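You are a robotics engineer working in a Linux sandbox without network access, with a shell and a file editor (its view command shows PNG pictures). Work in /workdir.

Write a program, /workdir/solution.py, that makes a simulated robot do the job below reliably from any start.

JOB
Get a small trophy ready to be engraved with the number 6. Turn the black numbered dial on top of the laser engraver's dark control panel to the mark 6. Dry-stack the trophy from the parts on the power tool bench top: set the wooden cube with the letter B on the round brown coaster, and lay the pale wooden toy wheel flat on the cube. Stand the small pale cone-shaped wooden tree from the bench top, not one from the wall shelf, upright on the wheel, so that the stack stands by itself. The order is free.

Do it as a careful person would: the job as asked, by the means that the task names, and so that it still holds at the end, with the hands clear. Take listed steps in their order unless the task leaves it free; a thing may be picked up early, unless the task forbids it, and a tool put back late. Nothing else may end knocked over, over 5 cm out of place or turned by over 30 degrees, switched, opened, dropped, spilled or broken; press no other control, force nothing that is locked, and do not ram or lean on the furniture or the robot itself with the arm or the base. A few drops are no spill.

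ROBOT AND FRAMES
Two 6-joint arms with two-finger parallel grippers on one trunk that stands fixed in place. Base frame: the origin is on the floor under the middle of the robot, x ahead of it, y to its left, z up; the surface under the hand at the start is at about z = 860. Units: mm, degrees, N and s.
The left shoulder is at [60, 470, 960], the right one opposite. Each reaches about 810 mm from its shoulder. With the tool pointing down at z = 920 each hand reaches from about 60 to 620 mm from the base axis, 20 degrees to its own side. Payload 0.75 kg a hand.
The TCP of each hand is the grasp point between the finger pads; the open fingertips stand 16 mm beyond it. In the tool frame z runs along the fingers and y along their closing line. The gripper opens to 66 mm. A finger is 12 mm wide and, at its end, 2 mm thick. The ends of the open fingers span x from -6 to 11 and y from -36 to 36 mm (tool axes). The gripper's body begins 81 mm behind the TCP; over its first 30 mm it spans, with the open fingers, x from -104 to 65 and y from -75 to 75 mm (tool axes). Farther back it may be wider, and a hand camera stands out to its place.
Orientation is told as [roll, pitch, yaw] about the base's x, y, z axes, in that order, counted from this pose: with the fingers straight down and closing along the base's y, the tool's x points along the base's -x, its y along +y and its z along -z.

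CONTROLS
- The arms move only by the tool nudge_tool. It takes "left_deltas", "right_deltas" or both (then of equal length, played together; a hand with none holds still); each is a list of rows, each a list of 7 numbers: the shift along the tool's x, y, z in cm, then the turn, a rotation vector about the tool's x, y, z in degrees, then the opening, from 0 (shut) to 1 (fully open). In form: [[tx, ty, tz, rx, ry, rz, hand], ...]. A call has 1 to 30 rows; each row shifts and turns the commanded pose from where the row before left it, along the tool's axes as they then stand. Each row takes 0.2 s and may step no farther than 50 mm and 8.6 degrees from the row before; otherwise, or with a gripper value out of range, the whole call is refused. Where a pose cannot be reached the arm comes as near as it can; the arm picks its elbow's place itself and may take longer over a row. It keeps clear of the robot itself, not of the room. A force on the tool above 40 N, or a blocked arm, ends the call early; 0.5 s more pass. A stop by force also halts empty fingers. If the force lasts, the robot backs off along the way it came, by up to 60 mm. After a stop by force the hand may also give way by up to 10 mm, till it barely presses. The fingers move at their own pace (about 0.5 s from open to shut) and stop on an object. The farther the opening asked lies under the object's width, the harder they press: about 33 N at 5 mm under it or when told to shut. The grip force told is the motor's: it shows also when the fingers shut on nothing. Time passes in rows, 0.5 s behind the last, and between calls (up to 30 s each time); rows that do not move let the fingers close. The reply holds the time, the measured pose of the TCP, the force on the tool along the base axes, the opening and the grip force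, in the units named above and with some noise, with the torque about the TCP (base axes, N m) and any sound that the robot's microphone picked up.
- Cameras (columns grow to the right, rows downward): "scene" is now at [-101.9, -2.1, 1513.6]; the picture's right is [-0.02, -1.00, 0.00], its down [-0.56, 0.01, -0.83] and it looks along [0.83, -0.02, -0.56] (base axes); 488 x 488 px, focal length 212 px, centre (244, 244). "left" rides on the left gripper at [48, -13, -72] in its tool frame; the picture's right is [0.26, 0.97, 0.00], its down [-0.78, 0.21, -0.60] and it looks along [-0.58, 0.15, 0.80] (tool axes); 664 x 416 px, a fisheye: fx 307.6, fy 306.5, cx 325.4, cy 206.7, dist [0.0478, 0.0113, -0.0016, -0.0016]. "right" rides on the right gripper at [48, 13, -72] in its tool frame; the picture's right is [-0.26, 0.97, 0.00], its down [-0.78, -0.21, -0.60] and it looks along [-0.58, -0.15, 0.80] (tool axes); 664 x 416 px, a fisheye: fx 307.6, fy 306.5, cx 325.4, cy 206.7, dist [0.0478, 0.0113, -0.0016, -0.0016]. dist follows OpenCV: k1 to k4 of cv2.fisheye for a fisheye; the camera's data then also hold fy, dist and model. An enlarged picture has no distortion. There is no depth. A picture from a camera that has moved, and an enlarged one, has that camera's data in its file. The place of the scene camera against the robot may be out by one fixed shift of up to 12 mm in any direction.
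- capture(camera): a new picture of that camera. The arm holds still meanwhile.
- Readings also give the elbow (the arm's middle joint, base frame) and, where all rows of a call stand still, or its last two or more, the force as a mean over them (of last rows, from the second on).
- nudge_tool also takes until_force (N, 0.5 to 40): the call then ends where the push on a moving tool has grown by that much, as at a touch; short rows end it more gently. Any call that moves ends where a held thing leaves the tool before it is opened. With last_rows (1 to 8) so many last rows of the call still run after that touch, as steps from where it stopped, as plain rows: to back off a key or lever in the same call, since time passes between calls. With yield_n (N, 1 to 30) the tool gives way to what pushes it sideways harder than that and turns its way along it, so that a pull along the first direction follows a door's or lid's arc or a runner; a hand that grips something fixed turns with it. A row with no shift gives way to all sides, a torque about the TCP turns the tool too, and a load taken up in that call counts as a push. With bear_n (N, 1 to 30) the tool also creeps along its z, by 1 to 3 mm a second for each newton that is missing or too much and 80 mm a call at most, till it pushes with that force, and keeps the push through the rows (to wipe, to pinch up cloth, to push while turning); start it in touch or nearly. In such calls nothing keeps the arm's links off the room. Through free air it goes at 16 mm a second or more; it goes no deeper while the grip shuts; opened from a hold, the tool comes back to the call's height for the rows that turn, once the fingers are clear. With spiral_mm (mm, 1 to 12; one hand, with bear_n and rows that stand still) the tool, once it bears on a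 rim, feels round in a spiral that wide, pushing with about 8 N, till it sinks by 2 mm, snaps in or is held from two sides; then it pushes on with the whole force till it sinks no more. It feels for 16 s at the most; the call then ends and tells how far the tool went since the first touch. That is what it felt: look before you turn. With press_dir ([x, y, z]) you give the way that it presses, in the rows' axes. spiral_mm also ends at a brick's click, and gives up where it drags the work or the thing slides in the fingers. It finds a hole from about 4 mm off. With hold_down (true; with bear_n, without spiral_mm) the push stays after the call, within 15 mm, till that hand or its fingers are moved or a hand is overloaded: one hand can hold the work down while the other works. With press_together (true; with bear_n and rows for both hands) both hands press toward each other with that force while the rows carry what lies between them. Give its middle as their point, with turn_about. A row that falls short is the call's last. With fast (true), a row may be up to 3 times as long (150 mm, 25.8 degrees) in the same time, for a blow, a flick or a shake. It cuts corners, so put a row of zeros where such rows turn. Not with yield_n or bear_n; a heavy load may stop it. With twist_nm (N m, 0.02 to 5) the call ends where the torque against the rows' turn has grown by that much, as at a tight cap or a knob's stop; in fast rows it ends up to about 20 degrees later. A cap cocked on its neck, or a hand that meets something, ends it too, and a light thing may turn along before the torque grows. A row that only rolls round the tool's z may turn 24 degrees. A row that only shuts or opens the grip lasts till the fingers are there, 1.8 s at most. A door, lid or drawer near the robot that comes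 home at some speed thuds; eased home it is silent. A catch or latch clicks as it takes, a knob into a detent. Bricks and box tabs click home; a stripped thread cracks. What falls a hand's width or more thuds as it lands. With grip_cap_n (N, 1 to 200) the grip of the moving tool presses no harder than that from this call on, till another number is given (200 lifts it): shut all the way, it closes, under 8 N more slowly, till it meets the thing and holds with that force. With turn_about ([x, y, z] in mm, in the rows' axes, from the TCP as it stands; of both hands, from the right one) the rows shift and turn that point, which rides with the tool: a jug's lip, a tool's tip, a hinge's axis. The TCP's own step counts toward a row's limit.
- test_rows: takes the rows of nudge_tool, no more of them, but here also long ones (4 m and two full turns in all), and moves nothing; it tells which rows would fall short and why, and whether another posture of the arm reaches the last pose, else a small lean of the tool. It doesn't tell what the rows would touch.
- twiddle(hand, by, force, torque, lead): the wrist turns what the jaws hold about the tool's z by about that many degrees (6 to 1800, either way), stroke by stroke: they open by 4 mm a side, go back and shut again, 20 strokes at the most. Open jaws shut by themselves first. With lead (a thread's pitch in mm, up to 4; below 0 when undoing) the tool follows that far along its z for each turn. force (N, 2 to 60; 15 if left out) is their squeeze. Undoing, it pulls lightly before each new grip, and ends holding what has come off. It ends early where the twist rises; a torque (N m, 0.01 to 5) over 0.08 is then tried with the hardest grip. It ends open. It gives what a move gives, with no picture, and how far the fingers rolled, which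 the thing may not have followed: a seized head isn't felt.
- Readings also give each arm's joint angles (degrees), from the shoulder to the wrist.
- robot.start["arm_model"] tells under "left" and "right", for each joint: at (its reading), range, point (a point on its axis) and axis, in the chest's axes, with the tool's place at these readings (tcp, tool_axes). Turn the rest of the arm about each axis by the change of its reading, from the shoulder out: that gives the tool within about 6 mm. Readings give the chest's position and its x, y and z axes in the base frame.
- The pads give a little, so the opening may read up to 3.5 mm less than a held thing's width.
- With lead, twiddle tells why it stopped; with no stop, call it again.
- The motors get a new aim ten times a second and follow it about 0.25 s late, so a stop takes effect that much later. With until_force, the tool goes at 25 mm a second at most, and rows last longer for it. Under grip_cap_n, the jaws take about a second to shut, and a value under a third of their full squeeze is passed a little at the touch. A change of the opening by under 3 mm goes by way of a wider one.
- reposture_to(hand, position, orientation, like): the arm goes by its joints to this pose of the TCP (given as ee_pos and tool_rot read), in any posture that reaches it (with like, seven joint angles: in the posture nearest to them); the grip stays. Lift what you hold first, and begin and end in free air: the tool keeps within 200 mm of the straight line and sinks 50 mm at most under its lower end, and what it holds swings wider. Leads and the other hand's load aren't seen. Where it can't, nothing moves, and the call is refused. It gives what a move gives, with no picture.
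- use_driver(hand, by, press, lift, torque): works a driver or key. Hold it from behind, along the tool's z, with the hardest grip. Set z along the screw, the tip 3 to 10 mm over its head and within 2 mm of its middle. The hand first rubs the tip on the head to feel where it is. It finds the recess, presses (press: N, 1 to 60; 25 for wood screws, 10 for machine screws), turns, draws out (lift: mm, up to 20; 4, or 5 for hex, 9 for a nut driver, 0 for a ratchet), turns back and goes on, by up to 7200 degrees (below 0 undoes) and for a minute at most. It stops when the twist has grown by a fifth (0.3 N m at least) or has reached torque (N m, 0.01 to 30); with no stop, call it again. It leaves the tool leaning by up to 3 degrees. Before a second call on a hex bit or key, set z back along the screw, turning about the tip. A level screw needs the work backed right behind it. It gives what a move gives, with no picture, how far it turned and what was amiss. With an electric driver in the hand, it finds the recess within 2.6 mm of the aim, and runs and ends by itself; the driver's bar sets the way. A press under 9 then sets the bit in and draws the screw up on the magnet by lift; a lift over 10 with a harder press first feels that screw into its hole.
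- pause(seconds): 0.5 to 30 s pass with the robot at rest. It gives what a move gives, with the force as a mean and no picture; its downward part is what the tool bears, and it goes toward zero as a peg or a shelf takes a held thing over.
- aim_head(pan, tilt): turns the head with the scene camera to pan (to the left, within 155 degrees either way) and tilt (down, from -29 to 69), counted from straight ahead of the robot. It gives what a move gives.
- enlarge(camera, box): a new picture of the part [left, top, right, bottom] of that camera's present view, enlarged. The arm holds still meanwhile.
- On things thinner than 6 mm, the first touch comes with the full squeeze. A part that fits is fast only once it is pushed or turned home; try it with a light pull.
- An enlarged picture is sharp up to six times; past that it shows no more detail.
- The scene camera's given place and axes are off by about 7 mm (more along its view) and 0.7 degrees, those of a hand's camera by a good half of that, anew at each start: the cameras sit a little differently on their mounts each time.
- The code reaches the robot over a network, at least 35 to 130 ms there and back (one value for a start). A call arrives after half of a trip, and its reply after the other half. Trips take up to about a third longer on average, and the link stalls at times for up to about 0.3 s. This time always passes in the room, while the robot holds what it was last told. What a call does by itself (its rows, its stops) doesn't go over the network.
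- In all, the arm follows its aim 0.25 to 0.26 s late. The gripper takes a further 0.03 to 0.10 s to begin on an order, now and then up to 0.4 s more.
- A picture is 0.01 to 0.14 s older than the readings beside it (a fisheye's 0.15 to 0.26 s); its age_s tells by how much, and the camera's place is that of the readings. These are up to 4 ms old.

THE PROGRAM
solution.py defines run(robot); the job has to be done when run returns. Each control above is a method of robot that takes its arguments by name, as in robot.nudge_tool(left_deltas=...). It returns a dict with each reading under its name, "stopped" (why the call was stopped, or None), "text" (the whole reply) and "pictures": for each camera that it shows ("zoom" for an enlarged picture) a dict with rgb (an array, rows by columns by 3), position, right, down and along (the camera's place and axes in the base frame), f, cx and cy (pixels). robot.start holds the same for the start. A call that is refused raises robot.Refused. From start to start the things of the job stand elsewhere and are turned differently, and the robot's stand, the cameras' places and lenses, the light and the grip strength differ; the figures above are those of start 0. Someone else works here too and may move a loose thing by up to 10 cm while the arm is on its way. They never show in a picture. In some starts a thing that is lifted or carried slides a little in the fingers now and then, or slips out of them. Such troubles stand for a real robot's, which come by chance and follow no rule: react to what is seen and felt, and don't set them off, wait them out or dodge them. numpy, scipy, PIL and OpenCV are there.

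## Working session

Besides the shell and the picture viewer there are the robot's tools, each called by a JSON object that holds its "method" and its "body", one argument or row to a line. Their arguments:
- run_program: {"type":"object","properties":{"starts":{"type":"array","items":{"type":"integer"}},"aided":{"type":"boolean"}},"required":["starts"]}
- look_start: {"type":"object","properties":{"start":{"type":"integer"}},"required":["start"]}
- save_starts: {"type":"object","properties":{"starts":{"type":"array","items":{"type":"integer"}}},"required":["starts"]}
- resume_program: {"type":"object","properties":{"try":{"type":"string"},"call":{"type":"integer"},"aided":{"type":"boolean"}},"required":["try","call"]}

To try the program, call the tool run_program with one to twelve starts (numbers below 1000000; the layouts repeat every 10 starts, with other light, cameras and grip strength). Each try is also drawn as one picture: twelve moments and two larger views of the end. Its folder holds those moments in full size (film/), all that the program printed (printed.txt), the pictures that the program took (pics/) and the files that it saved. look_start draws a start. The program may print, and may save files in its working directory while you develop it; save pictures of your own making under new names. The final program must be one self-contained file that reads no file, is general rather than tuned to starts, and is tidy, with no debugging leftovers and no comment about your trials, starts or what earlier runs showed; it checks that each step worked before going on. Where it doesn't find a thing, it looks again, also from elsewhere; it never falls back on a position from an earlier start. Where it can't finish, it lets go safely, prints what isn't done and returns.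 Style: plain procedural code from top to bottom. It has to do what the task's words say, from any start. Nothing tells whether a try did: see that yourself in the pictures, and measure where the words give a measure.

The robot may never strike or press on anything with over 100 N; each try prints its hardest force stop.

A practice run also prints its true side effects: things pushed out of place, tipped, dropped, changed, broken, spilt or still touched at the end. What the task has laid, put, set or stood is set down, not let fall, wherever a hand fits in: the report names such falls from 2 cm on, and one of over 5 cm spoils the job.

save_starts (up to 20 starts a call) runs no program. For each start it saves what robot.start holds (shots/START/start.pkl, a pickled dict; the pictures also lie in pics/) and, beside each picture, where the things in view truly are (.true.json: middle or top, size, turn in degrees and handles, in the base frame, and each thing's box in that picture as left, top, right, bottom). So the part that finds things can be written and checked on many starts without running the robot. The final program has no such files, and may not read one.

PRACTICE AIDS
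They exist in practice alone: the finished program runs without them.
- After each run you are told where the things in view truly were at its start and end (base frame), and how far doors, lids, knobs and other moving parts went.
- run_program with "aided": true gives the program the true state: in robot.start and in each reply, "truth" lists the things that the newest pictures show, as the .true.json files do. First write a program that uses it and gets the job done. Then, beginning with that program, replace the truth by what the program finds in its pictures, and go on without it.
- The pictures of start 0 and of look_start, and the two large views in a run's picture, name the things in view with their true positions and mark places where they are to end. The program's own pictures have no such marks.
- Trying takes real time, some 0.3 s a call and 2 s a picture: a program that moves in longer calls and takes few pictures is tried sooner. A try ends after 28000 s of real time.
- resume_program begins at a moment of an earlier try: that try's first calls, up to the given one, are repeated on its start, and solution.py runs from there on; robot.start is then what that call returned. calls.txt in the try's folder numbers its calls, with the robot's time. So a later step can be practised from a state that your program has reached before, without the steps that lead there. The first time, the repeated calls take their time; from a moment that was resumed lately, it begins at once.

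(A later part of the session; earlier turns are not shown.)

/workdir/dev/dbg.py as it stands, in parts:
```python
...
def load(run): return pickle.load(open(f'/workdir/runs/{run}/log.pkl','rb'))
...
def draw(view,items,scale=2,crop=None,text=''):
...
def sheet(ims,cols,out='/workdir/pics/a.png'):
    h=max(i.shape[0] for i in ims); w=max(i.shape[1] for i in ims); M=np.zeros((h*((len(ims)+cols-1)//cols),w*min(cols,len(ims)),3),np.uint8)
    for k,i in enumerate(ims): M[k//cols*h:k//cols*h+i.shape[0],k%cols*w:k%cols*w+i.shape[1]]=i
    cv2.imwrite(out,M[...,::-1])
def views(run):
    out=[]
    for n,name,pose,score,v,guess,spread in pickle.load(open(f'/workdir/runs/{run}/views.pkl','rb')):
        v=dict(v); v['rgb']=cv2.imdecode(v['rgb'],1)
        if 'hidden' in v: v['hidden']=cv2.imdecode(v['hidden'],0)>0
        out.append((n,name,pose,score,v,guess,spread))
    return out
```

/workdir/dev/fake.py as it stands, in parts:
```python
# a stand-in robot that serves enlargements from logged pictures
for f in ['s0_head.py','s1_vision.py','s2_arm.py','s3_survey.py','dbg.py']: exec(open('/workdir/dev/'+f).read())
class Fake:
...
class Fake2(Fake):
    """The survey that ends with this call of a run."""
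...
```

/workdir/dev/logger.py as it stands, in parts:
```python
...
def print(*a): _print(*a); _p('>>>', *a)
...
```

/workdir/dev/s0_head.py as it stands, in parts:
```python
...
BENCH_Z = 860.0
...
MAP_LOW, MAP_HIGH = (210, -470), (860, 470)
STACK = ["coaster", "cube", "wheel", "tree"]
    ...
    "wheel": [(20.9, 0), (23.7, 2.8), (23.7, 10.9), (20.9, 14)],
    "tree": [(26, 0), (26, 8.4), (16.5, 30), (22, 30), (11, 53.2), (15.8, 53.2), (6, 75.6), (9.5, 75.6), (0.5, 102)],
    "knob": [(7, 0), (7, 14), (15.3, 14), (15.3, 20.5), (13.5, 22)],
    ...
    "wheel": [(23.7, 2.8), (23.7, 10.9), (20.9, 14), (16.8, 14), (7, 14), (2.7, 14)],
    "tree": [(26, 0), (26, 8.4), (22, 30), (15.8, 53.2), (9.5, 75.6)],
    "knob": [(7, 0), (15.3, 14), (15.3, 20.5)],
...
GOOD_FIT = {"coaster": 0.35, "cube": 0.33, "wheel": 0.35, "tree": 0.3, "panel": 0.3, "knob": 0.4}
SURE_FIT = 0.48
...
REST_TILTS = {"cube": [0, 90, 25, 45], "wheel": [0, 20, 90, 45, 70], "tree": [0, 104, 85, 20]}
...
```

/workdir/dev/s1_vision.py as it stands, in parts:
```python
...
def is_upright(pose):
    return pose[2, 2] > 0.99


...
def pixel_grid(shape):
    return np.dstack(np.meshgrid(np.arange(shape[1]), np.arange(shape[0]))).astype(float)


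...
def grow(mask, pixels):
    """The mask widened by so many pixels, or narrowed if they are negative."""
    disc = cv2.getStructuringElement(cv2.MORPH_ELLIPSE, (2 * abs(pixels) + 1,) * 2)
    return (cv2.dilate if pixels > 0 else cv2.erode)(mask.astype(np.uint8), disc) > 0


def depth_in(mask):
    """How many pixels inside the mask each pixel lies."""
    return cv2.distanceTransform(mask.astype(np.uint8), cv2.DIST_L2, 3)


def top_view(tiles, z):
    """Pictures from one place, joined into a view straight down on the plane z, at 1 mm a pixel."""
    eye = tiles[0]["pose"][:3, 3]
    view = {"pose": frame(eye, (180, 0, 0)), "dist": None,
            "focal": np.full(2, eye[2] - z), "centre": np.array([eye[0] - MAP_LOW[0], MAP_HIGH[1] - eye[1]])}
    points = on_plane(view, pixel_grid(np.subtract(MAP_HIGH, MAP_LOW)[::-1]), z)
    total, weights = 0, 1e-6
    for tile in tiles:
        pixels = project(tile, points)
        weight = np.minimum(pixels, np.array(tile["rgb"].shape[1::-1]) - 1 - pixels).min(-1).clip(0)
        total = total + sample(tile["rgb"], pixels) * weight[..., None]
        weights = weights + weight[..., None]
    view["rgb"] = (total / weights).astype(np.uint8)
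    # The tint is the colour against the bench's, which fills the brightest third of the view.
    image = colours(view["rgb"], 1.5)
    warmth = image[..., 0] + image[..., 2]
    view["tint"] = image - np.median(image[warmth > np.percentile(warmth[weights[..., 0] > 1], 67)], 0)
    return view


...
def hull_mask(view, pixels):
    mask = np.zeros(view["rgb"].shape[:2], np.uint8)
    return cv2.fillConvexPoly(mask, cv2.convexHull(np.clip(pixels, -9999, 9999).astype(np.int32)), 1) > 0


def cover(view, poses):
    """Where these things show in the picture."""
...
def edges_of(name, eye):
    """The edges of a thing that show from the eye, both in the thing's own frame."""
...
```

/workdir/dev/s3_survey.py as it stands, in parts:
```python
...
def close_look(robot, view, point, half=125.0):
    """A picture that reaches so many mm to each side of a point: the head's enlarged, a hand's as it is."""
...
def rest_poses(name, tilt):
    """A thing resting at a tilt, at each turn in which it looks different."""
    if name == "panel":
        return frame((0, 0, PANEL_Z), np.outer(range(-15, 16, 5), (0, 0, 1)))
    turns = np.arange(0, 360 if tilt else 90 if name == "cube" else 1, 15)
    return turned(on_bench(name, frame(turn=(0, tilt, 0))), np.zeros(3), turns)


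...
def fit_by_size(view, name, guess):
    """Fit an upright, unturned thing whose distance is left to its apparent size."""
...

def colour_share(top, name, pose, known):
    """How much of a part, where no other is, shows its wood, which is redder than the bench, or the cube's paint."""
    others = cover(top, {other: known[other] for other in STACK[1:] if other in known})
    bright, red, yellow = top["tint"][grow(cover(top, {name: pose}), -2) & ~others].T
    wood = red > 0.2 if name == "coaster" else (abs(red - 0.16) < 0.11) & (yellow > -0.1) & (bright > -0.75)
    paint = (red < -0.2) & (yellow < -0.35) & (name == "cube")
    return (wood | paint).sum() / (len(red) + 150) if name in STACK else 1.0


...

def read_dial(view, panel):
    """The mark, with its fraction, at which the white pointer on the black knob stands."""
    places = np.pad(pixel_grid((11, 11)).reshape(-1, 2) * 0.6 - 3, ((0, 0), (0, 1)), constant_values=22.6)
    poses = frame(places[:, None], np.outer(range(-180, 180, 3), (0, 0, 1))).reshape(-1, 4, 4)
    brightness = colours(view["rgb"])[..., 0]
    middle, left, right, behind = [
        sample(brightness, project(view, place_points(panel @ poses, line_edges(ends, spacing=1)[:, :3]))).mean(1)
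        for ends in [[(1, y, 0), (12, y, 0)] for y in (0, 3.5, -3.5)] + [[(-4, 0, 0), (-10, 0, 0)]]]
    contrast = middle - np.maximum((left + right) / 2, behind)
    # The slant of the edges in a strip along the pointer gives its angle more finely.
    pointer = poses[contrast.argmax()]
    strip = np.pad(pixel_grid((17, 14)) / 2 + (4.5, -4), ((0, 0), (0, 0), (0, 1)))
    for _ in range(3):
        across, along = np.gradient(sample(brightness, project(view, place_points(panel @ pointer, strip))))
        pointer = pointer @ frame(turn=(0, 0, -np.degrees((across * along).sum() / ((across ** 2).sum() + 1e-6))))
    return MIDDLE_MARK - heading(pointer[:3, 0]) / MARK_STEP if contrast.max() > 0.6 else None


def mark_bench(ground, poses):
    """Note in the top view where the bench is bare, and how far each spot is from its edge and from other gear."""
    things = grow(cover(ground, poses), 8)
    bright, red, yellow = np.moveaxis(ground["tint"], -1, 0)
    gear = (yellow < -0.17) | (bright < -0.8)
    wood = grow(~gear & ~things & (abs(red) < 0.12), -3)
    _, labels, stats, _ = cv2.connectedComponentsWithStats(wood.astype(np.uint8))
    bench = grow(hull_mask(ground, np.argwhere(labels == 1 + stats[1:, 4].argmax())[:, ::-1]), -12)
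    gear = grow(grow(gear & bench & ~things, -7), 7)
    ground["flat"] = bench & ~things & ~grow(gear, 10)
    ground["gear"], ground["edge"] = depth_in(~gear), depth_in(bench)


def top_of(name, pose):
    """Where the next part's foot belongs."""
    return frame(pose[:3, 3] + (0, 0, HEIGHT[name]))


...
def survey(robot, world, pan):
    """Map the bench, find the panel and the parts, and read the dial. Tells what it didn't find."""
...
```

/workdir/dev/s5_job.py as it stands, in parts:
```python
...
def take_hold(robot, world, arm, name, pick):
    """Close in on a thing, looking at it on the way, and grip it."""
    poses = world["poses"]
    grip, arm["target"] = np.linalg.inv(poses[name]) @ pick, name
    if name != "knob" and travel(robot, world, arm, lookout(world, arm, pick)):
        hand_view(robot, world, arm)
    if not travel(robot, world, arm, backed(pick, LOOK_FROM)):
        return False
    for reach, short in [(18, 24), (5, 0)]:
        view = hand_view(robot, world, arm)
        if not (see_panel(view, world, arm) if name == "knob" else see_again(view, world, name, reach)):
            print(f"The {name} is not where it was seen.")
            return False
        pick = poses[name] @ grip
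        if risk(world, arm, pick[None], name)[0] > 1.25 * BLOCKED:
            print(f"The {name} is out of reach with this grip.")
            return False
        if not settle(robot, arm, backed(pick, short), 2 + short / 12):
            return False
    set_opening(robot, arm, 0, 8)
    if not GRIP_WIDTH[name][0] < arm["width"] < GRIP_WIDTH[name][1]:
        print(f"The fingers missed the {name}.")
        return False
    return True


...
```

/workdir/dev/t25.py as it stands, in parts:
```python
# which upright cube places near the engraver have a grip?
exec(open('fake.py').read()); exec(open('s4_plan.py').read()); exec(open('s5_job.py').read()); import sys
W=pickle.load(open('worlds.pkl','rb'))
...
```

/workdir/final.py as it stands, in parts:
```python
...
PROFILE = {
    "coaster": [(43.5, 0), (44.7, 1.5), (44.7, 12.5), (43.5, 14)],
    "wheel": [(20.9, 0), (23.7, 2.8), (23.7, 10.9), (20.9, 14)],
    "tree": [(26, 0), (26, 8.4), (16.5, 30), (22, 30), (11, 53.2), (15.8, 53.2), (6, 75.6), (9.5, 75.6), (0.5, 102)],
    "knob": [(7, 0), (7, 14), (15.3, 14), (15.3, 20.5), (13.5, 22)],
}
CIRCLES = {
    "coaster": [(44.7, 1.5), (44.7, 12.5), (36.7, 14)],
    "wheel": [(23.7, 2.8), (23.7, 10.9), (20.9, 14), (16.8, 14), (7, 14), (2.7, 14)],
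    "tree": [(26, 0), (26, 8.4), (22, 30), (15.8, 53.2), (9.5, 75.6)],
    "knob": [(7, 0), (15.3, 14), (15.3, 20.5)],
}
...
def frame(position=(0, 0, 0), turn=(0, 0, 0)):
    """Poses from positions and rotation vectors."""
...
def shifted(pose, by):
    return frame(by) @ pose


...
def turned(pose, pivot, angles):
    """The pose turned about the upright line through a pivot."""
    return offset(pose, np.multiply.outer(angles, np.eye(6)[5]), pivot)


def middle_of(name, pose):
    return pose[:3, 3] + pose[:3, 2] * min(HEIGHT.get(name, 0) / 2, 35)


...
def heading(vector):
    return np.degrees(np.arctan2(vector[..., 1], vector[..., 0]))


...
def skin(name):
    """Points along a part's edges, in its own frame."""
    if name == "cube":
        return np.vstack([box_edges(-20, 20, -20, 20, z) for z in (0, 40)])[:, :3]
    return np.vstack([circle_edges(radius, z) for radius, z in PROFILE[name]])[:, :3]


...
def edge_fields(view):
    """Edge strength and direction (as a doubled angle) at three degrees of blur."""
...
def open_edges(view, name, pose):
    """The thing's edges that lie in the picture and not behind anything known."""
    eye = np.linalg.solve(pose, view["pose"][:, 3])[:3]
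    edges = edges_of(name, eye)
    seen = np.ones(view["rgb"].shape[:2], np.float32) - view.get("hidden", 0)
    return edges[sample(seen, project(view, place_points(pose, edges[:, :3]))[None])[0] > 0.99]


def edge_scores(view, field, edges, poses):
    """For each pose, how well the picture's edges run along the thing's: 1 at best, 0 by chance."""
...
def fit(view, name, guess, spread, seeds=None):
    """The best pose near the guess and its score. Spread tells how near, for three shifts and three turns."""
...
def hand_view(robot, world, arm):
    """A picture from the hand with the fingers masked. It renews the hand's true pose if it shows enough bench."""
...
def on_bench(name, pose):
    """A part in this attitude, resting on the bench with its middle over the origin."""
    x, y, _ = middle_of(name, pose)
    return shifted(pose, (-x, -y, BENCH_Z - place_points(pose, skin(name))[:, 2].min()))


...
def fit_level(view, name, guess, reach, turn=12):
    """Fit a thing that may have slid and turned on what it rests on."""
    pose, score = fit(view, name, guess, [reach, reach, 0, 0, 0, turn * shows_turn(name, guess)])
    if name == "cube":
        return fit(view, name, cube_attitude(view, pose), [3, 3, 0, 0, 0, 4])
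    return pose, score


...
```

View /workdir/pics/a.png

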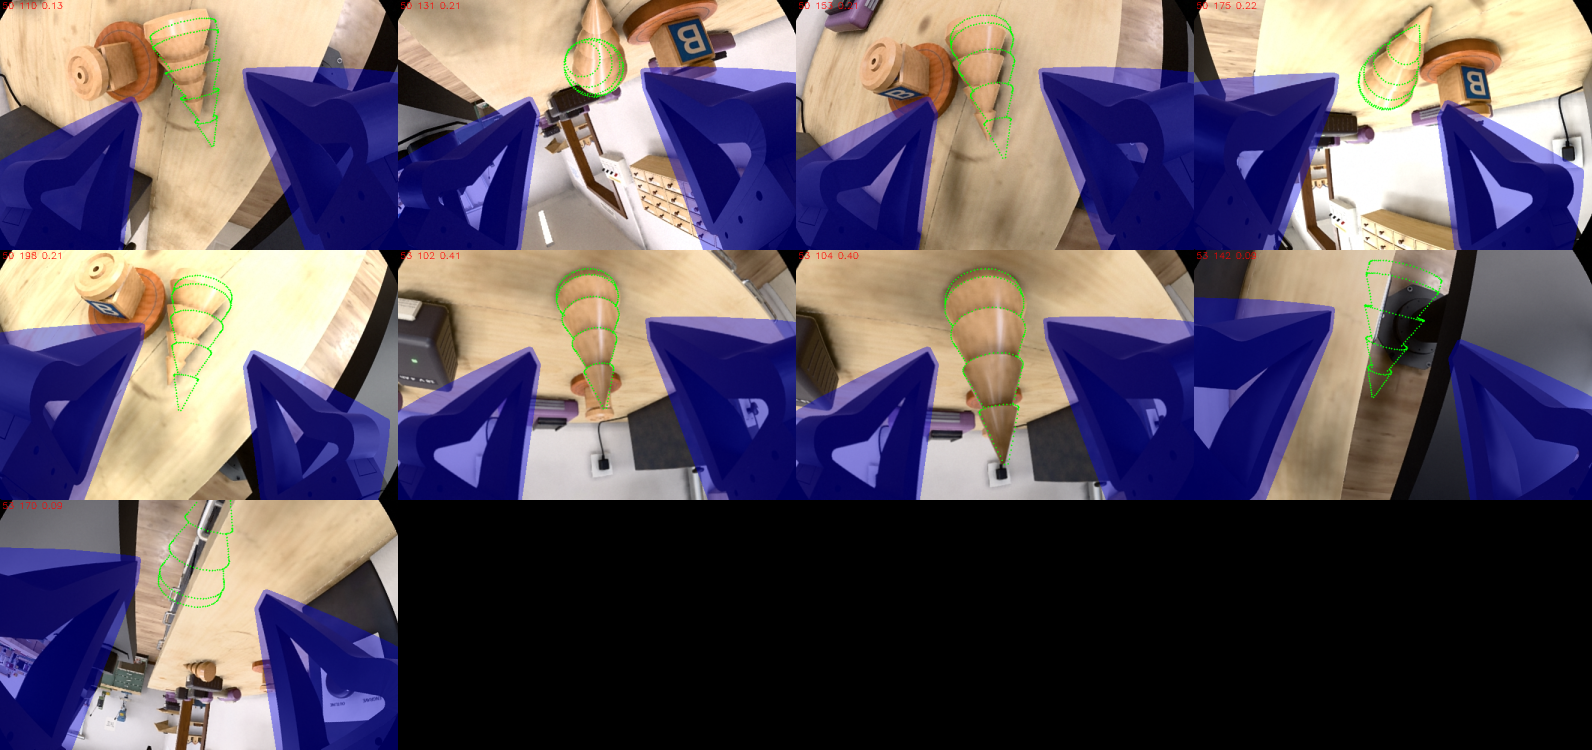

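```bash
cd /workdir/dev; sed -n 1,400p ../runs/020_start50/log.txt | grep -E "^\[(9[0-9]|10[0-5]) " | grep tree | cut -c1-150; echo; grep -E "^\[(11[5-9]|12[0-9]|13[0-2]) " ../runs/020_start53/log.txt | grep "tree" | cut -c1-130 | awk 'NR%3==0'; cat > t27.py <<'E'
exec(open('fake.py').read()); import sys
ims=[]
for run,lo,hi in [('020_start50',95,105),('020_start53',118,132),('020_start57',135,147)]:
    L={}
    for n,name,pose,score,v,guess,spread in views(run):
        if name=='tree' and v['dist'] is None and lo<n<=hi: L[n]=(pose,score,v)
    for n,(pose,score,v) in list(L.items())[-5 if run[-1]=='3' else -7:]:
        ims.append(draw(v,[('tree',pose)],1,crop=280,text='%s %d %.2f t%.0f'%(run[-2:],n,score,np.degrees(np.arccos(pose[2,2])))))
sheet(ims[:18],6)
E
python3 t27.py
```

```text
[99 190s]   fit head tree 0.17 [-30.1   5.4   0. ] [0. 0. 0.] at [416.4 -82.5 928. ]
[101 190s]   fit head tree 0.05 [-1.9  1.9  0. ] [0. 0. 0.] at [349.2 -99.9 860. ]
[101 190s]   fit head tree 0.05 [-0.3  0.1  0. ] [0. 0. 0.] at [348.9 -99.8 860. ]
[101 190s]   fit head tree 0.10 [ 6.3 -5.8  0.7] [-5.7 -9.5 -1. ] at [ 355.2 -105.5  860.7]
[102 190s]   fit head tree 0.32 [ 0.6 -0.3  0. ] [-0.2  0.   0. ] at [ 381.3 -135.3  885.9]
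[102 190s]   fit head tree 0.32 [-0. -0.  0.] [ 0.  0. -0.] at [ 381.5 -135.3  885.7]
[102 190s]   fit head tree 0.32 [ 0.  -0.   0.1] [-0.   0.1 -3.8] at [ 381.5 -135.3  885.8]
[103 190s]   fit head tree 0.31 [ 0.7 -0.3  0. ] [-0.3 -0.   0. ] at [ 381.4 -135.3  885.9]
[103 190s]   fit head tree 0.31 [ 0. -0.  0.] [-0.  0.  0.] at [ 381.5 -135.3  885.7]
[103 190s]   fit head tree 0.32 [-0.1 -0.1  0.4] [0.4 0.7 5.4] at [ 381.4 -135.4  886.2]
[104 190s]   fit head tree 0.06 [ 0.2 -0.3  0. ] [-0.2  0.   0.6] at [344.3 -83.9 868.9]
[104 190s]   fit head tree 0.06 [0. 0. 0.] [-0.  -0.   0.1] at [344.5 -83.9 868.7]
[104 190s]   fit head tree 0.10 [-0.1 -0.9 -0.6] [-5.  -4.2 -5.5] at [344.4 -84.8 868.1]
[105 190s]   fit head tree 0.06 [ 1.1 -0.6  0. ] [ 0.7  0.  -1.9] at [348.3 -86.3 868.9]
[105 190s]   fit head tree 0.06 [0. 0. 0.] [-0.  0.  0.] at [348.4 -86.3 868.7]
[105 190s]   fit head tree 0.07 [ 3.4 -2.4 -0.4] [ 2.8 -2.4 -1.1] at [351.8 -88.7 868.3]
[105 190s] SURVEY [] 2.9728438882157207 3 ('dial', 90.0) ('block', [452.0, -80.0, 894.0], 0) ('aster', [452.0, -79.0, 867.0], 0) ('wheel', [454.0, -80
[105 190s] PLAN tree right direct from [ 381.5 -135.3  885.7] [-0.5  0.9  0.1]

[126 235s]   fit head tree 0.11 [ 0. -0.  0.] [0. 0. 0.] at [ 381.7 -241.2  860. ]
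[127 235s]   fit head tree 0.27 [-0.1  0.   0. ] [-0.1  0.  -0. ] at [ 394.1 -226.7  888.4]
[128 235s]   fit head tree 0.12 [ 0.  -0.1  0. ] [-0.1 -0.  -0. ] at [ 358.5 -232.3  888.4]
[129 235s]   fit head tree 0.24 [-0.  0.  0.] [-0.  0.  0.] at [ 388.9 -231.   885.7]
[130 235s]   fit head tree 0.24 [ 0. -0.  0.] [-0.  0.  0.] at [ 388.9 -230.9  885.7]
[131 235s]   fit head tree 0.17 [-0. -0.  0.] [ 0.  -0.  -0.1] at [ 377.  -246.9  868.7]
[132 235s]   fit head tree 0.15 [0. 0. 0.] [ 0.  0. -0.] at [ 380.3 -244.3  868.7]
```

View /workdir/pics/a.png

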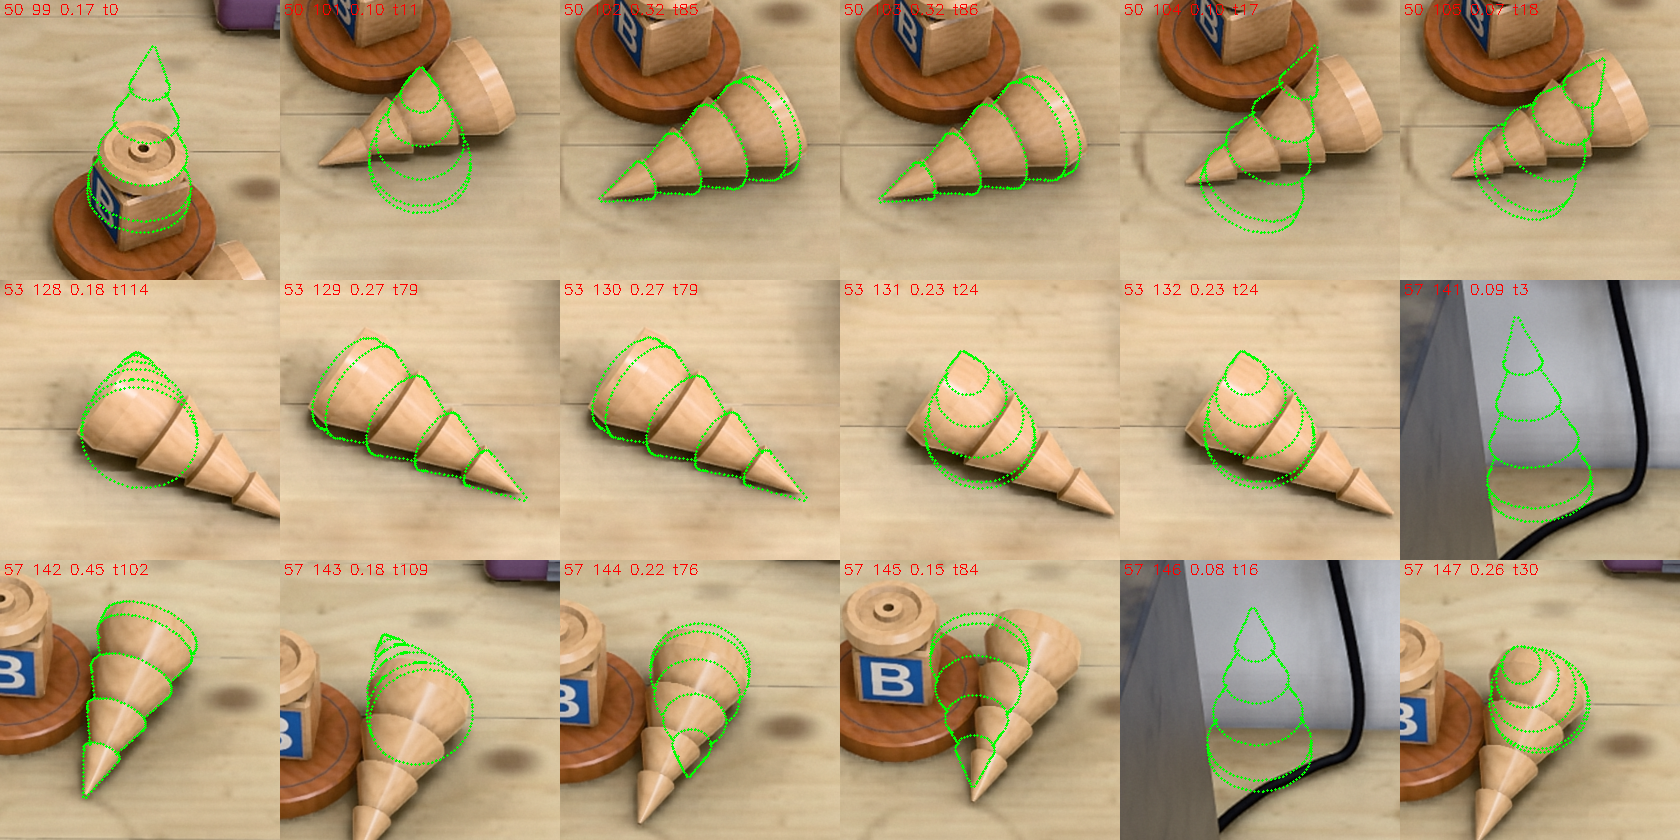

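```bash
cd /workdir/dev; cat > t28.py <<'E'
exec(open('fake.py').read()); import sys,glob,os
ims=[]; C=[]
for run in sorted(os.path.basename(p) for p in glob.glob('/workdir/runs/020_*'))+['018_start61','018_start66']:
    L=[x for x in views(run) if x[1]=='tree' and x[4]['dist'] is None and x[2][2,2]<.3 and x[3]>.25]; done=[]
    for n,name,pose,score,v,guess,spread in sorted(L,key=lambda x:-x[3]):
        m=middle_of('tree',pose)
        if any(np.linalg.norm(m-d)<40 for d in done): continue
        done.append(m); best=(None,0)
        for yaw in (-30,-15,0,15,30):
            g=shifted(turned(on_bench('tree',frame(turn=(0,104,0))),np.zeros(3),heading(pose[:3,2])+yaw),m*(1,1,0))
            best=max(best,fit_level(v,'tree',g,10),key=lambda o:o[1])
        p2,s2=fit(v,'tree',best[0],[4,4,0,8,8,8]); C.append((run,n,v,p2))
        ims.append(draw(v,[('tree',best[0])],2,crop=400,text='%s %d %.2f -> %.2f %.2f t%.0f'%(run[-2:],n,score,best[1],s2,np.degrees(np.arccos(p2[2,2])))))
pickle.dump(C,open('lying.pkl','wb')); print(len(C)); sheet(ims[:12],4)
E
python3 t28.py
```

```text
13
```

View /workdir/pics/a.png

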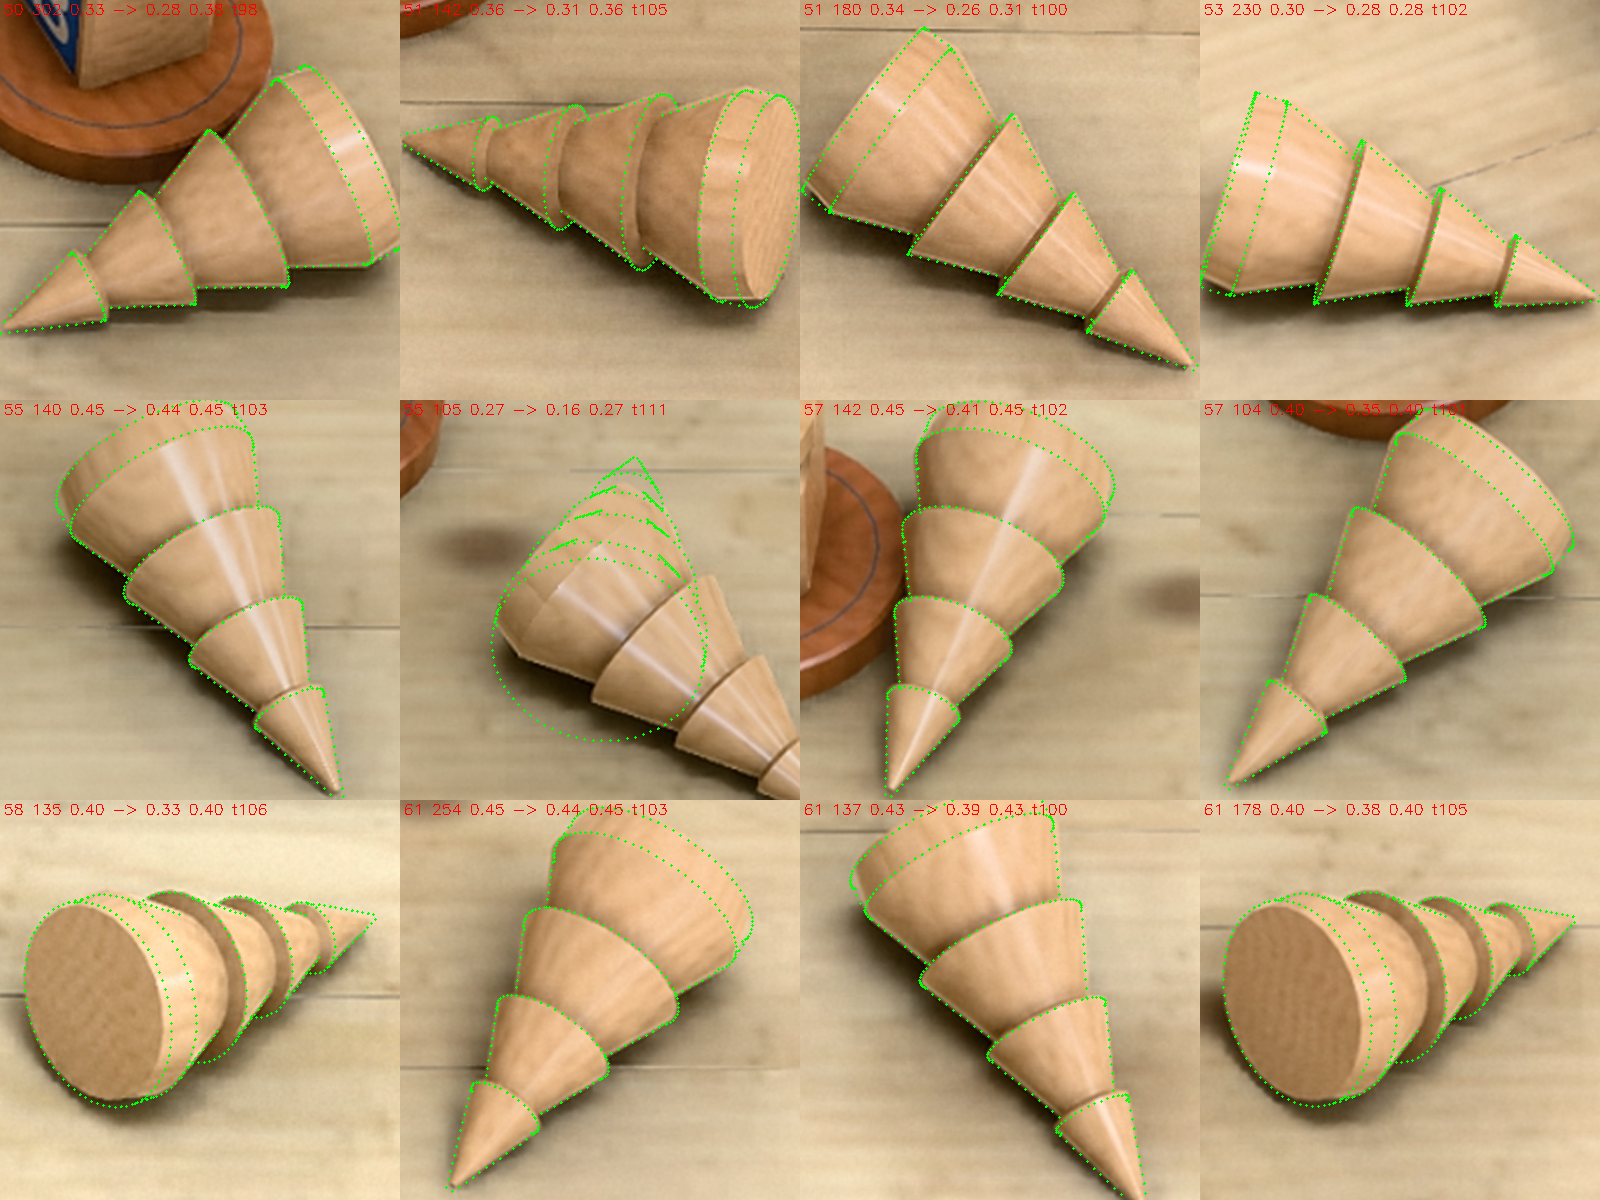

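```bash
cd /workdir/dev; grep -h -A12 '"turned tree"' ../shots/0/pics/000_scene.true.json | tr -d ' \n' | cut -c1-300; echo; cat > t29.py <<'E'
exec(open('fake.py').read()); import sys,glob,os,time
C=[(v,p,'L') for run,n,v,p in pickle.load(open('lying.pkl','rb')) if not (run[-2:]=='55' and n==105)]
for run in ['019_start72','019_start76','019_start71','019_start74','020_start51','020_start55','020_start58']:
    V=[x for x in views(run) if x[1]=='tree']
    x=[x for x in V if x[4]['dist'] is None and x[3]>.45][1]; C.append((x[4],x[2],'U'))
    H=[x for x in V if x[4]['dist'] is not None and x[6][0] in (18,5) and x[3]>.28]
    for x in H[:1]+[x for x in H if x[2][2,2]<.5][:2]: C.append((x[4],x[2],'H'))
print(len(C),[c[2] for c in C])
def setp(q):
    r0,r1,z1,c2,r2,z2,c3,r3,z3,c4,r4,z4,rt,zt=q
    PROFILE['tree']=[(r0,0),(r1,z1),(c2,z2),(r2,z2),(c3,z3),(r3,z3),(c4,z4),(r4,z4),(rt,zt)]
    CIRCLES['tree']=PROFILE['tree'][:-1]; skin.cache_clear()
def total(q,k):
    setp(q); return np.mean([edge_scores(v,edge_fields(v)[k],open_edges(v,'tree',p),p[None])[0] for v,p,_ in C])
def refit():
    global C
    out=[];S=[]
    for v,p,k in C:
        p,s=fit(v,'tree',p,[3,3,0,0,0,0] if k=='U' else [3,3,0,4,4,4] if k=='L' else [3,3,3,3,3,3]); out.append((v,p,k)); S.append(s)
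    C=out; print({k:np.round([s for s,c in zip(S,C) if c[2]==k],2).tolist() for k in 'LUH'},[round(np.degrees(np.arccos(p[2,2]))) for v,p,k in C if k=='L'],flush=True)
q=np.array([24.5,26,9.5,16.5,22,31,11,15.8,54,6,9.5,76,.5,102.]); setp(q); refit()
for it in range(5):
    k=1 if it<2 else 2; best=total(q,k)
    for i in range(len(q)):
        for d in (1,.5,.25):
            for s in (1,-1):
                while True:
                    t=q.copy(); t[i]+=s*d; x=total(t,k)
                    if x>best+1e-4 and t[12]>=0.2: q,best=t,x
                    else: break
    print(q.tolist(),round(best,3)); setp(q); refit()
sheet([draw(v,[('tree',p)],2,crop=400) for v,p,k in C if k=='L'][:8]+[draw(v,[('tree',p)],1,crop=400) for v,p,k in C if k!='L'][:4],4)
E
timeout 570 python3 t29.py
```

```text
{"time_s":0.0,"things":[{"name":"laserengravernumeraldial","centre":[560.0,130.0,1064.0],"handles":[[560.0,130.0,1068.0]],"moves":"turns","axis":[0.0,0.0,-1.0],"pivot":[560.0,130.0,1050.0],"now":90.0,"shut_open":[0.0,270.0],"box":[201,241,210,249]},{"name":"letterblock","centre":[371.0,67.0,880.0],"

32 ['L', 'L', 'L', 'L', 'L', 'L', 'L', 'L', 'L', 'L', 'L', 'L', 'U', 'H', 'U', 'H', 'U', 'H', 'U', 'H', 'U', 'H', 'H', 'H', 'U', 'H', 'H', 'H', 'U', 'H', 'H', 'H']
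{'L': [0.42, 0.33, 0.38, 0.38, 0.52, 0.47, 0.44, 0.48, 0.5, 0.48, 0.48, 0.44], 'U': [0.6, 0.51, 0.59, 0.52, 0.55, 0.53, 0.56], 'H': [0.62, 0.56, 0.61, 0.56, 0.61, 0.33, 0.39, 0.56, 0.45, 0.35, 0.54, 0.34, 0.31]} [98, 105, 103, 104, 104, 103, 102, 105, 104, 102, 104, 104]
[24.75, 26.0, 9.5, 16.75, 21.75, 31.0, 11.5, 15.55, 54.0, 6.0, 9.5, 76.0, 0.5, 101.5] 0.346
{'L': [0.43, 0.33, 0.42, 0.39, 0.52, 0.46, 0.44, 0.47, 0.51, 0.49, 0.48, 0.45], 'U': [0.61, 0.5, 0.61, 0.57, 0.58, 0.58, 0.59], 'H': [0.62, 0.55, 0.61, 0.56, 0.61, 0.33, 0.38, 0.57, 0.46, 0.36, 0.54, 0.36, 0.33]} [98, 105, 104, 104, 104, 103, 102, 105, 104, 102, 103, 104]
[24.75, 26.0, 9.75, 16.5, 21.75, 31.0, 11.5, 15.55, 54.0, 6.0, 9.5, 76.0, 0.75, 100.75] 0.35
{'L': [0.43, 0.33, 0.42, 0.39, 0.53, 0.47, 0.45, 0.48, 0.51, 0.5, 0.48, 0.45], 'U': [0.62, 0.51, 0.61, 0.57, 0.59, 0.58, 0.59], 'H': [0.62, 0.56, 0.61, 0.57, 0.61, 0.34, 0.38, 0.57, 0.47, 0.38, 0.54, 0.37, 0.34]} [99, 104, 104, 104, 103, 103, 102, 105, 104, 102, 103, 104]
[24.75, 26.0, 9.75, 16.5, 21.75, 31.0, 11.5, 15.55, 54.0, 6.25, 9.5, 76.0, 1.0, 100.75] 0.497
{'L': [0.44, 0.34, 0.43, 0.39, 0.53, 0.47, 0.45, 0.48, 0.52, 0.51, 0.48, 0.45], 'U': [0.62, 0.51, 0.6, 0.57, 0.58, 0.58, 0.59], 'H': [0.62, 0.56, 0.61, 0.58, 0.6, 0.35, 0.38, 0.57, 0.47, 0.38, 0.55, 0.37, 0.34]} [99, 104, 104, 104, 103, 103, 102, 105, 104, 102, 104, 104]
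[24.75, 26.0, 9.75, 17.0, 21.75, 31.0, 11.5, 15.55, 54.0, 6.25, 9.5, 76.0, 1.0, 100.75] 0.498
{'L': [0.44, 0.34, 0.43, 0.4, 0.53, 0.47, 0.46, 0.48, 0.52, 0.51, 0.49, 0.46], 'U': [0.62, 0.51, 0.6, 0.57, 0.58, 0.58, 0.59], 'H': [0.62, 0.56, 0.61, 0.57, 0.6, 0.34, 0.37, 0.57, 0.48, 0.39, 0.54, 0.38, 0.35]} [99, 104, 104, 104, 104, 103, 102, 105, 104, 103, 103, 104]
[24.75, 26.0, 9.75, 17.0, 21.75, 31.0, 11.5, 15.55, 54.0, 6.25, 9.5, 76.0, 1.0, 100.75] 0.499
{'L': [0.44, 0.34, 0.43, 0.4, 0.53, 0.47, 0.45, 0.48, 0.52, 0.51, 0.49, 0.46], 'U': [0.62, 0.51, 0.6, 0.57, 0.58, 0.58, 0.59], 'H': [0.62, 0.56, 0.61, 0.58, 0.6, 0.34, 0.37, 0.57, 0.48, 0.39, 0.55, 0.38, 0.35]} [99, 104, 104, 104, 104, 103, 102, 105, 104, 103, 104, 104]
```

```bash
cd /workdir/dev; python3 - <<'E'
def sub(f, a, b, n=1):
    s=open(f).read(); assert s.count(a)==n, (f,a,s.count(a)); open(f,'w').write(s.replace(a,b))
def swap(f, start, end, new):
    s=open(f).read(); a=s.index(start); b=s.index(end); open(f,'w').write(s[:a]+new+'\n\n'+s[b:])
f='s0_head.py'
sub(f,'[(26, 0), (26, 8.4), (16.5, 30), (22, 30), (11, 53.2), (15.8, 53.2), (6, 75.6), (9.5, 75.6), (0.5, 102)]','[(24.8, 0), (26, 9.7), (16.8, 31), (21.8, 31), (11.5, 54), (15.6, 54), (6.2, 76), (9.5, 76), (1, 101)]')
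sub(f,'''    "tree": [(26, 0), (26, 8.4), (22, 30), (15.8, 53.2), (9.5, 75.6)],''','''    "tree": PROFILE["tree"][:-1],''')
f='s3_survey.py'
swap(f,'def colour_share(','def read_dial(','''def colour_map(top, name, known):
    """Where a top view shows a part's wood, which is redder than the bench, or the cube's paint. Others are masked."""
    bright, red, yellow = np.moveaxis(top["tint"], -1, 0)
    wood = red > 0.2 if name == "coaster" else (abs(red - 0.16) < 0.11) & (yellow > -0.1) & (bright > -0.75)
    paint = (red < -0.2) & (yellow < -0.35) & (name == "cube")
    others = cover(top, {other: known[other] for other in STACK[1:] if other in known})
    return np.ma.array((wood | paint) & top["bench"] | (name == "panel"), mask=others)


def colour_share(top, coloured, name, pose):
    inside = coloured[grow(cover(top, {name: pose}), -2)].compressed()
    return inside.sum() / (len(inside) + 150)


def search(top, coloured, name, rests):
    """The five most likely places of a thing anywhere in a top view. Edges near its colour count most."""
    weight = (0.3 + 0.7 * grow(grow(coloured.filled(False), -1), 6)) * ~coloured.mask
    field = edge_fields(top)[0] * weight[..., None].astype(np.float32)
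    grid = np.pad(pixel_grid((26, 26)).reshape(-1, 2) * 5 - 62, ((0, 0), (0, 1)))
    found = []
    for x, y in product(*[np.arange(low + 80, high, 130) for low, high in zip(MAP_LOW, MAP_HIGH)]):
        options = []
        for pose in shifted(rests, (x, y, 0)):
            edges = edges_of(name, np.linalg.solve(pose, top["pose"][:, 3])[:3])[::3]
            scores = edge_scores(top, field, edges, shifted(pose, grid))
            options.append((scores.max(), shifted(pose, grid[scores.argmax()])))
        found += sorted(options, key=lambda option: -option[0])[:5]
    found.sort(key=lambda option: -option[0])
    return list(islice((pose for _, pose in found if colour_share(top, coloured, name, pose) > 0.2), 5))


def find(robot, view, top, name, known):
    """Search a camera's top view for a thing. Gives its pose and the close picture that confirms it."""
    coloured, best, found = colour_map(top, name, known), GOOD_FIT[name], (None, None)
    for tilt in REST_TILTS.get(name, [0]):
        fits = [fit_level(top, name, guess, 7) for guess in search(top, coloured, name, rest_poses(name, tilt))]
        for guess, _ in sorted(fits, key=lambda option: -option[1])[:2]:
            close = close_look(robot, view, middle_of(name, guess))
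            if name == "coaster":
                pose, score = fit_by_size(close, name, guess)
            elif name == "panel":
                pose, score = fit_level(close, name, guess, 4, 4)
            else:
                pose, score = fit_loose(close, name, guess, known["coaster"])
            if score > best and (is_upright(pose) or colour_share(top, coloured, name, pose) > 0.45):
                best, found = score, (pose, close)
                if is_upright(pose) or score > SURE_FIT + 0.04:
                    return found
    return found
''')
swap(f,'def mark_bench(','def top_of(','''def mark_bench(ground, poses):
    """Note in the top view where the bench is bare, and how far each spot is from its edge and from other gear."""
    things, bench = grow(cover(ground, poses), 8), grow(ground["bench"], -12)
    gear = grow(grow(ground["dark"] & bench & ~things, -7), 7)
    ground["flat"] = bench & ~things & ~grow(gear, 10)
    ground["gear"], ground["edge"] = depth_in(~gear), depth_in(bench)
''')
f='s1_vision.py'
sub(f,'''    view["tint"] = image - np.median(image[warmth > np.percentile(warmth[weights[..., 0] > 1], 67)], 0)
''','''    view["tint"] = tint = image - np.median(image[warmth > np.percentile(warmth[weights[..., 0] > 1], 67)], 0)
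    view["dark"] = (tint[..., 2] < -0.17) | (tint[..., 0] < -0.8)
    wood = grow(~view["dark"] & (abs(tint[..., 1]) < 0.12), -3)
    _, labels, stats, _ = cv2.connectedComponentsWithStats(wood.astype(np.uint8))
    view["bench"] = hull_mask(view, np.argwhere(labels == np.r_[0, stats[1:, 4]].argmax())[:, ::-1])
''')
f='s5_job.py'
sub(f,'''        view = hand_view(robot, world, arm)
        for name in names:
            pose, _ = find(robot, view, top_view([view], BENCH_Z), name, poses)
''','''        view = hand_view(robot, world, arm)
        for name in names:
            pose, _ = find(robot, view, dict(top_view([view], BENCH_Z), bench=world["ground"]["bench"]), name, poses)
''')
E
cat > t30.py <<'E'
# surveys of dropped-tree states
exec(open('fake.py').read()); import sys,re,time,glob,os
def states(run):
    L=open(f'/workdir/runs/{run}/log.txt').read().split('\n'); S=[(int(l[1:].split()[0]),l) for l in L if 'SURVEY' in l]; seen=[]
    for n,l in S:
        m=re.search(r"' tree', (\[.*?\]), (\d+)",l)
        if m and int(m[2])>10 and m[1] not in seen: seen.append(m[1]); yield S[0][0],n,eval(m[1]),int(m[2])
_f=fit_loose
def fit_loose(v,n,g,c):
    P,sc=_f(v,n,g,c); S.append(f'{sc:.2f}/{np.degrees(np.arccos(P[2,2])):.0f}'); return P,sc
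for run in sys.argv[1:]:
    w0=None
    for n0,n,c,t in states(run):
        S=[]
        if w0 is None: w0={'stack':[]}; survey(Fake2(run,n0),w0,0)
        w=dict(w0,stack=[w0['stack'][0]]); S=[]
        for k in STACK[:2]: w['stack'].append(top_of(k,w['stack'][-1]))
        miss=survey(Fake2(run,n),w,0); P=w['poses'].get('tree'); w['ground'].pop('fields',0); pickle.dump(w,open(f'w_{run[-2:]}_{n}.pkl','wb'))
        print(run,n,miss,len(w['stack']),c,t,None if P is None else (P[:3,3]+51*P[:3,2]-c-(w['stack'][0][:3,3]-w0['stack'][0][:3,3])).round(0),*S,flush=True)
E
(python3 t30.py 020_start50 020_start51 020_start53 > /tmp/o1 & python3 t30.py 020_start55 020_start57 020_start58 > /tmp/o2; wait); cat /tmp/o1 /tmp/o2
```

```text
020_start50 105 [] 3 [377.0, -91.0, 876.0] 104 [-6. -7.  0.] 0.21/21 0.06/0 0.41/104 0.41/104 0.34/85 0.34/85 0.21/20 0.21/20
020_start51 109 [] 2 [361.0, -63.0, 876.0] 104 [-7.  7.  0.] 0.15/0 0.15/0 0.33/104 0.15/104 0.13/85 0.13/85 0.18/20 0.17/20 0.55/0
020_start51 182 [] 3 [319.0, -136.0, 876.0] 104 [-9.  6.  0.] 0.09/0 0.43/104 0.43/104 0.30/85 0.30/85 0.23/16 0.16/20
020_start53 132 [] 3 [367.0, -258.0, 876.0] 104 [ -0. -10.   0.] 0.10/0 0.06/0 0.38/104 0.38/104 0.24/85 0.24/85 0.24/24 0.24/24
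020_start55 109 [] 3 [472.0, -154.0, 876.0] 104 [-10.  11.   0.] 0.09/0 0.08/0 0.50/104 0.50/104 0.32/85 0.32/85 0.18/20 0.23/24
020_start55 145 [] 3 [434.0, -149.0, 876.0] 104 [-10.  11.   0.] 0.09/0 0.53/104
020_start57 109 [] 3 [373.0, 62.0, 876.0] 104 [-24.   9.   0.] 0.04/0 0.15/17 0.43/104 0.43/104 0.30/85 0.30/85 0.18/20 0.15/20
020_start57 147 [] 3 [465.0, 6.0, 876.0] 104 [-25.   9.   0.] 0.07/0 0.10/0 0.46/104 0.46/104 0.18/85 0.12/85 0.21/31 0.21/31
020_start58 139 [] 3 [516.0, -150.0, 876.0] 104 [-11.   9.   0.] 0.07/0 0.12/0 0.45/104 0.45/104 0.17/85 0.15/85 0.19/20 0.28/29
```

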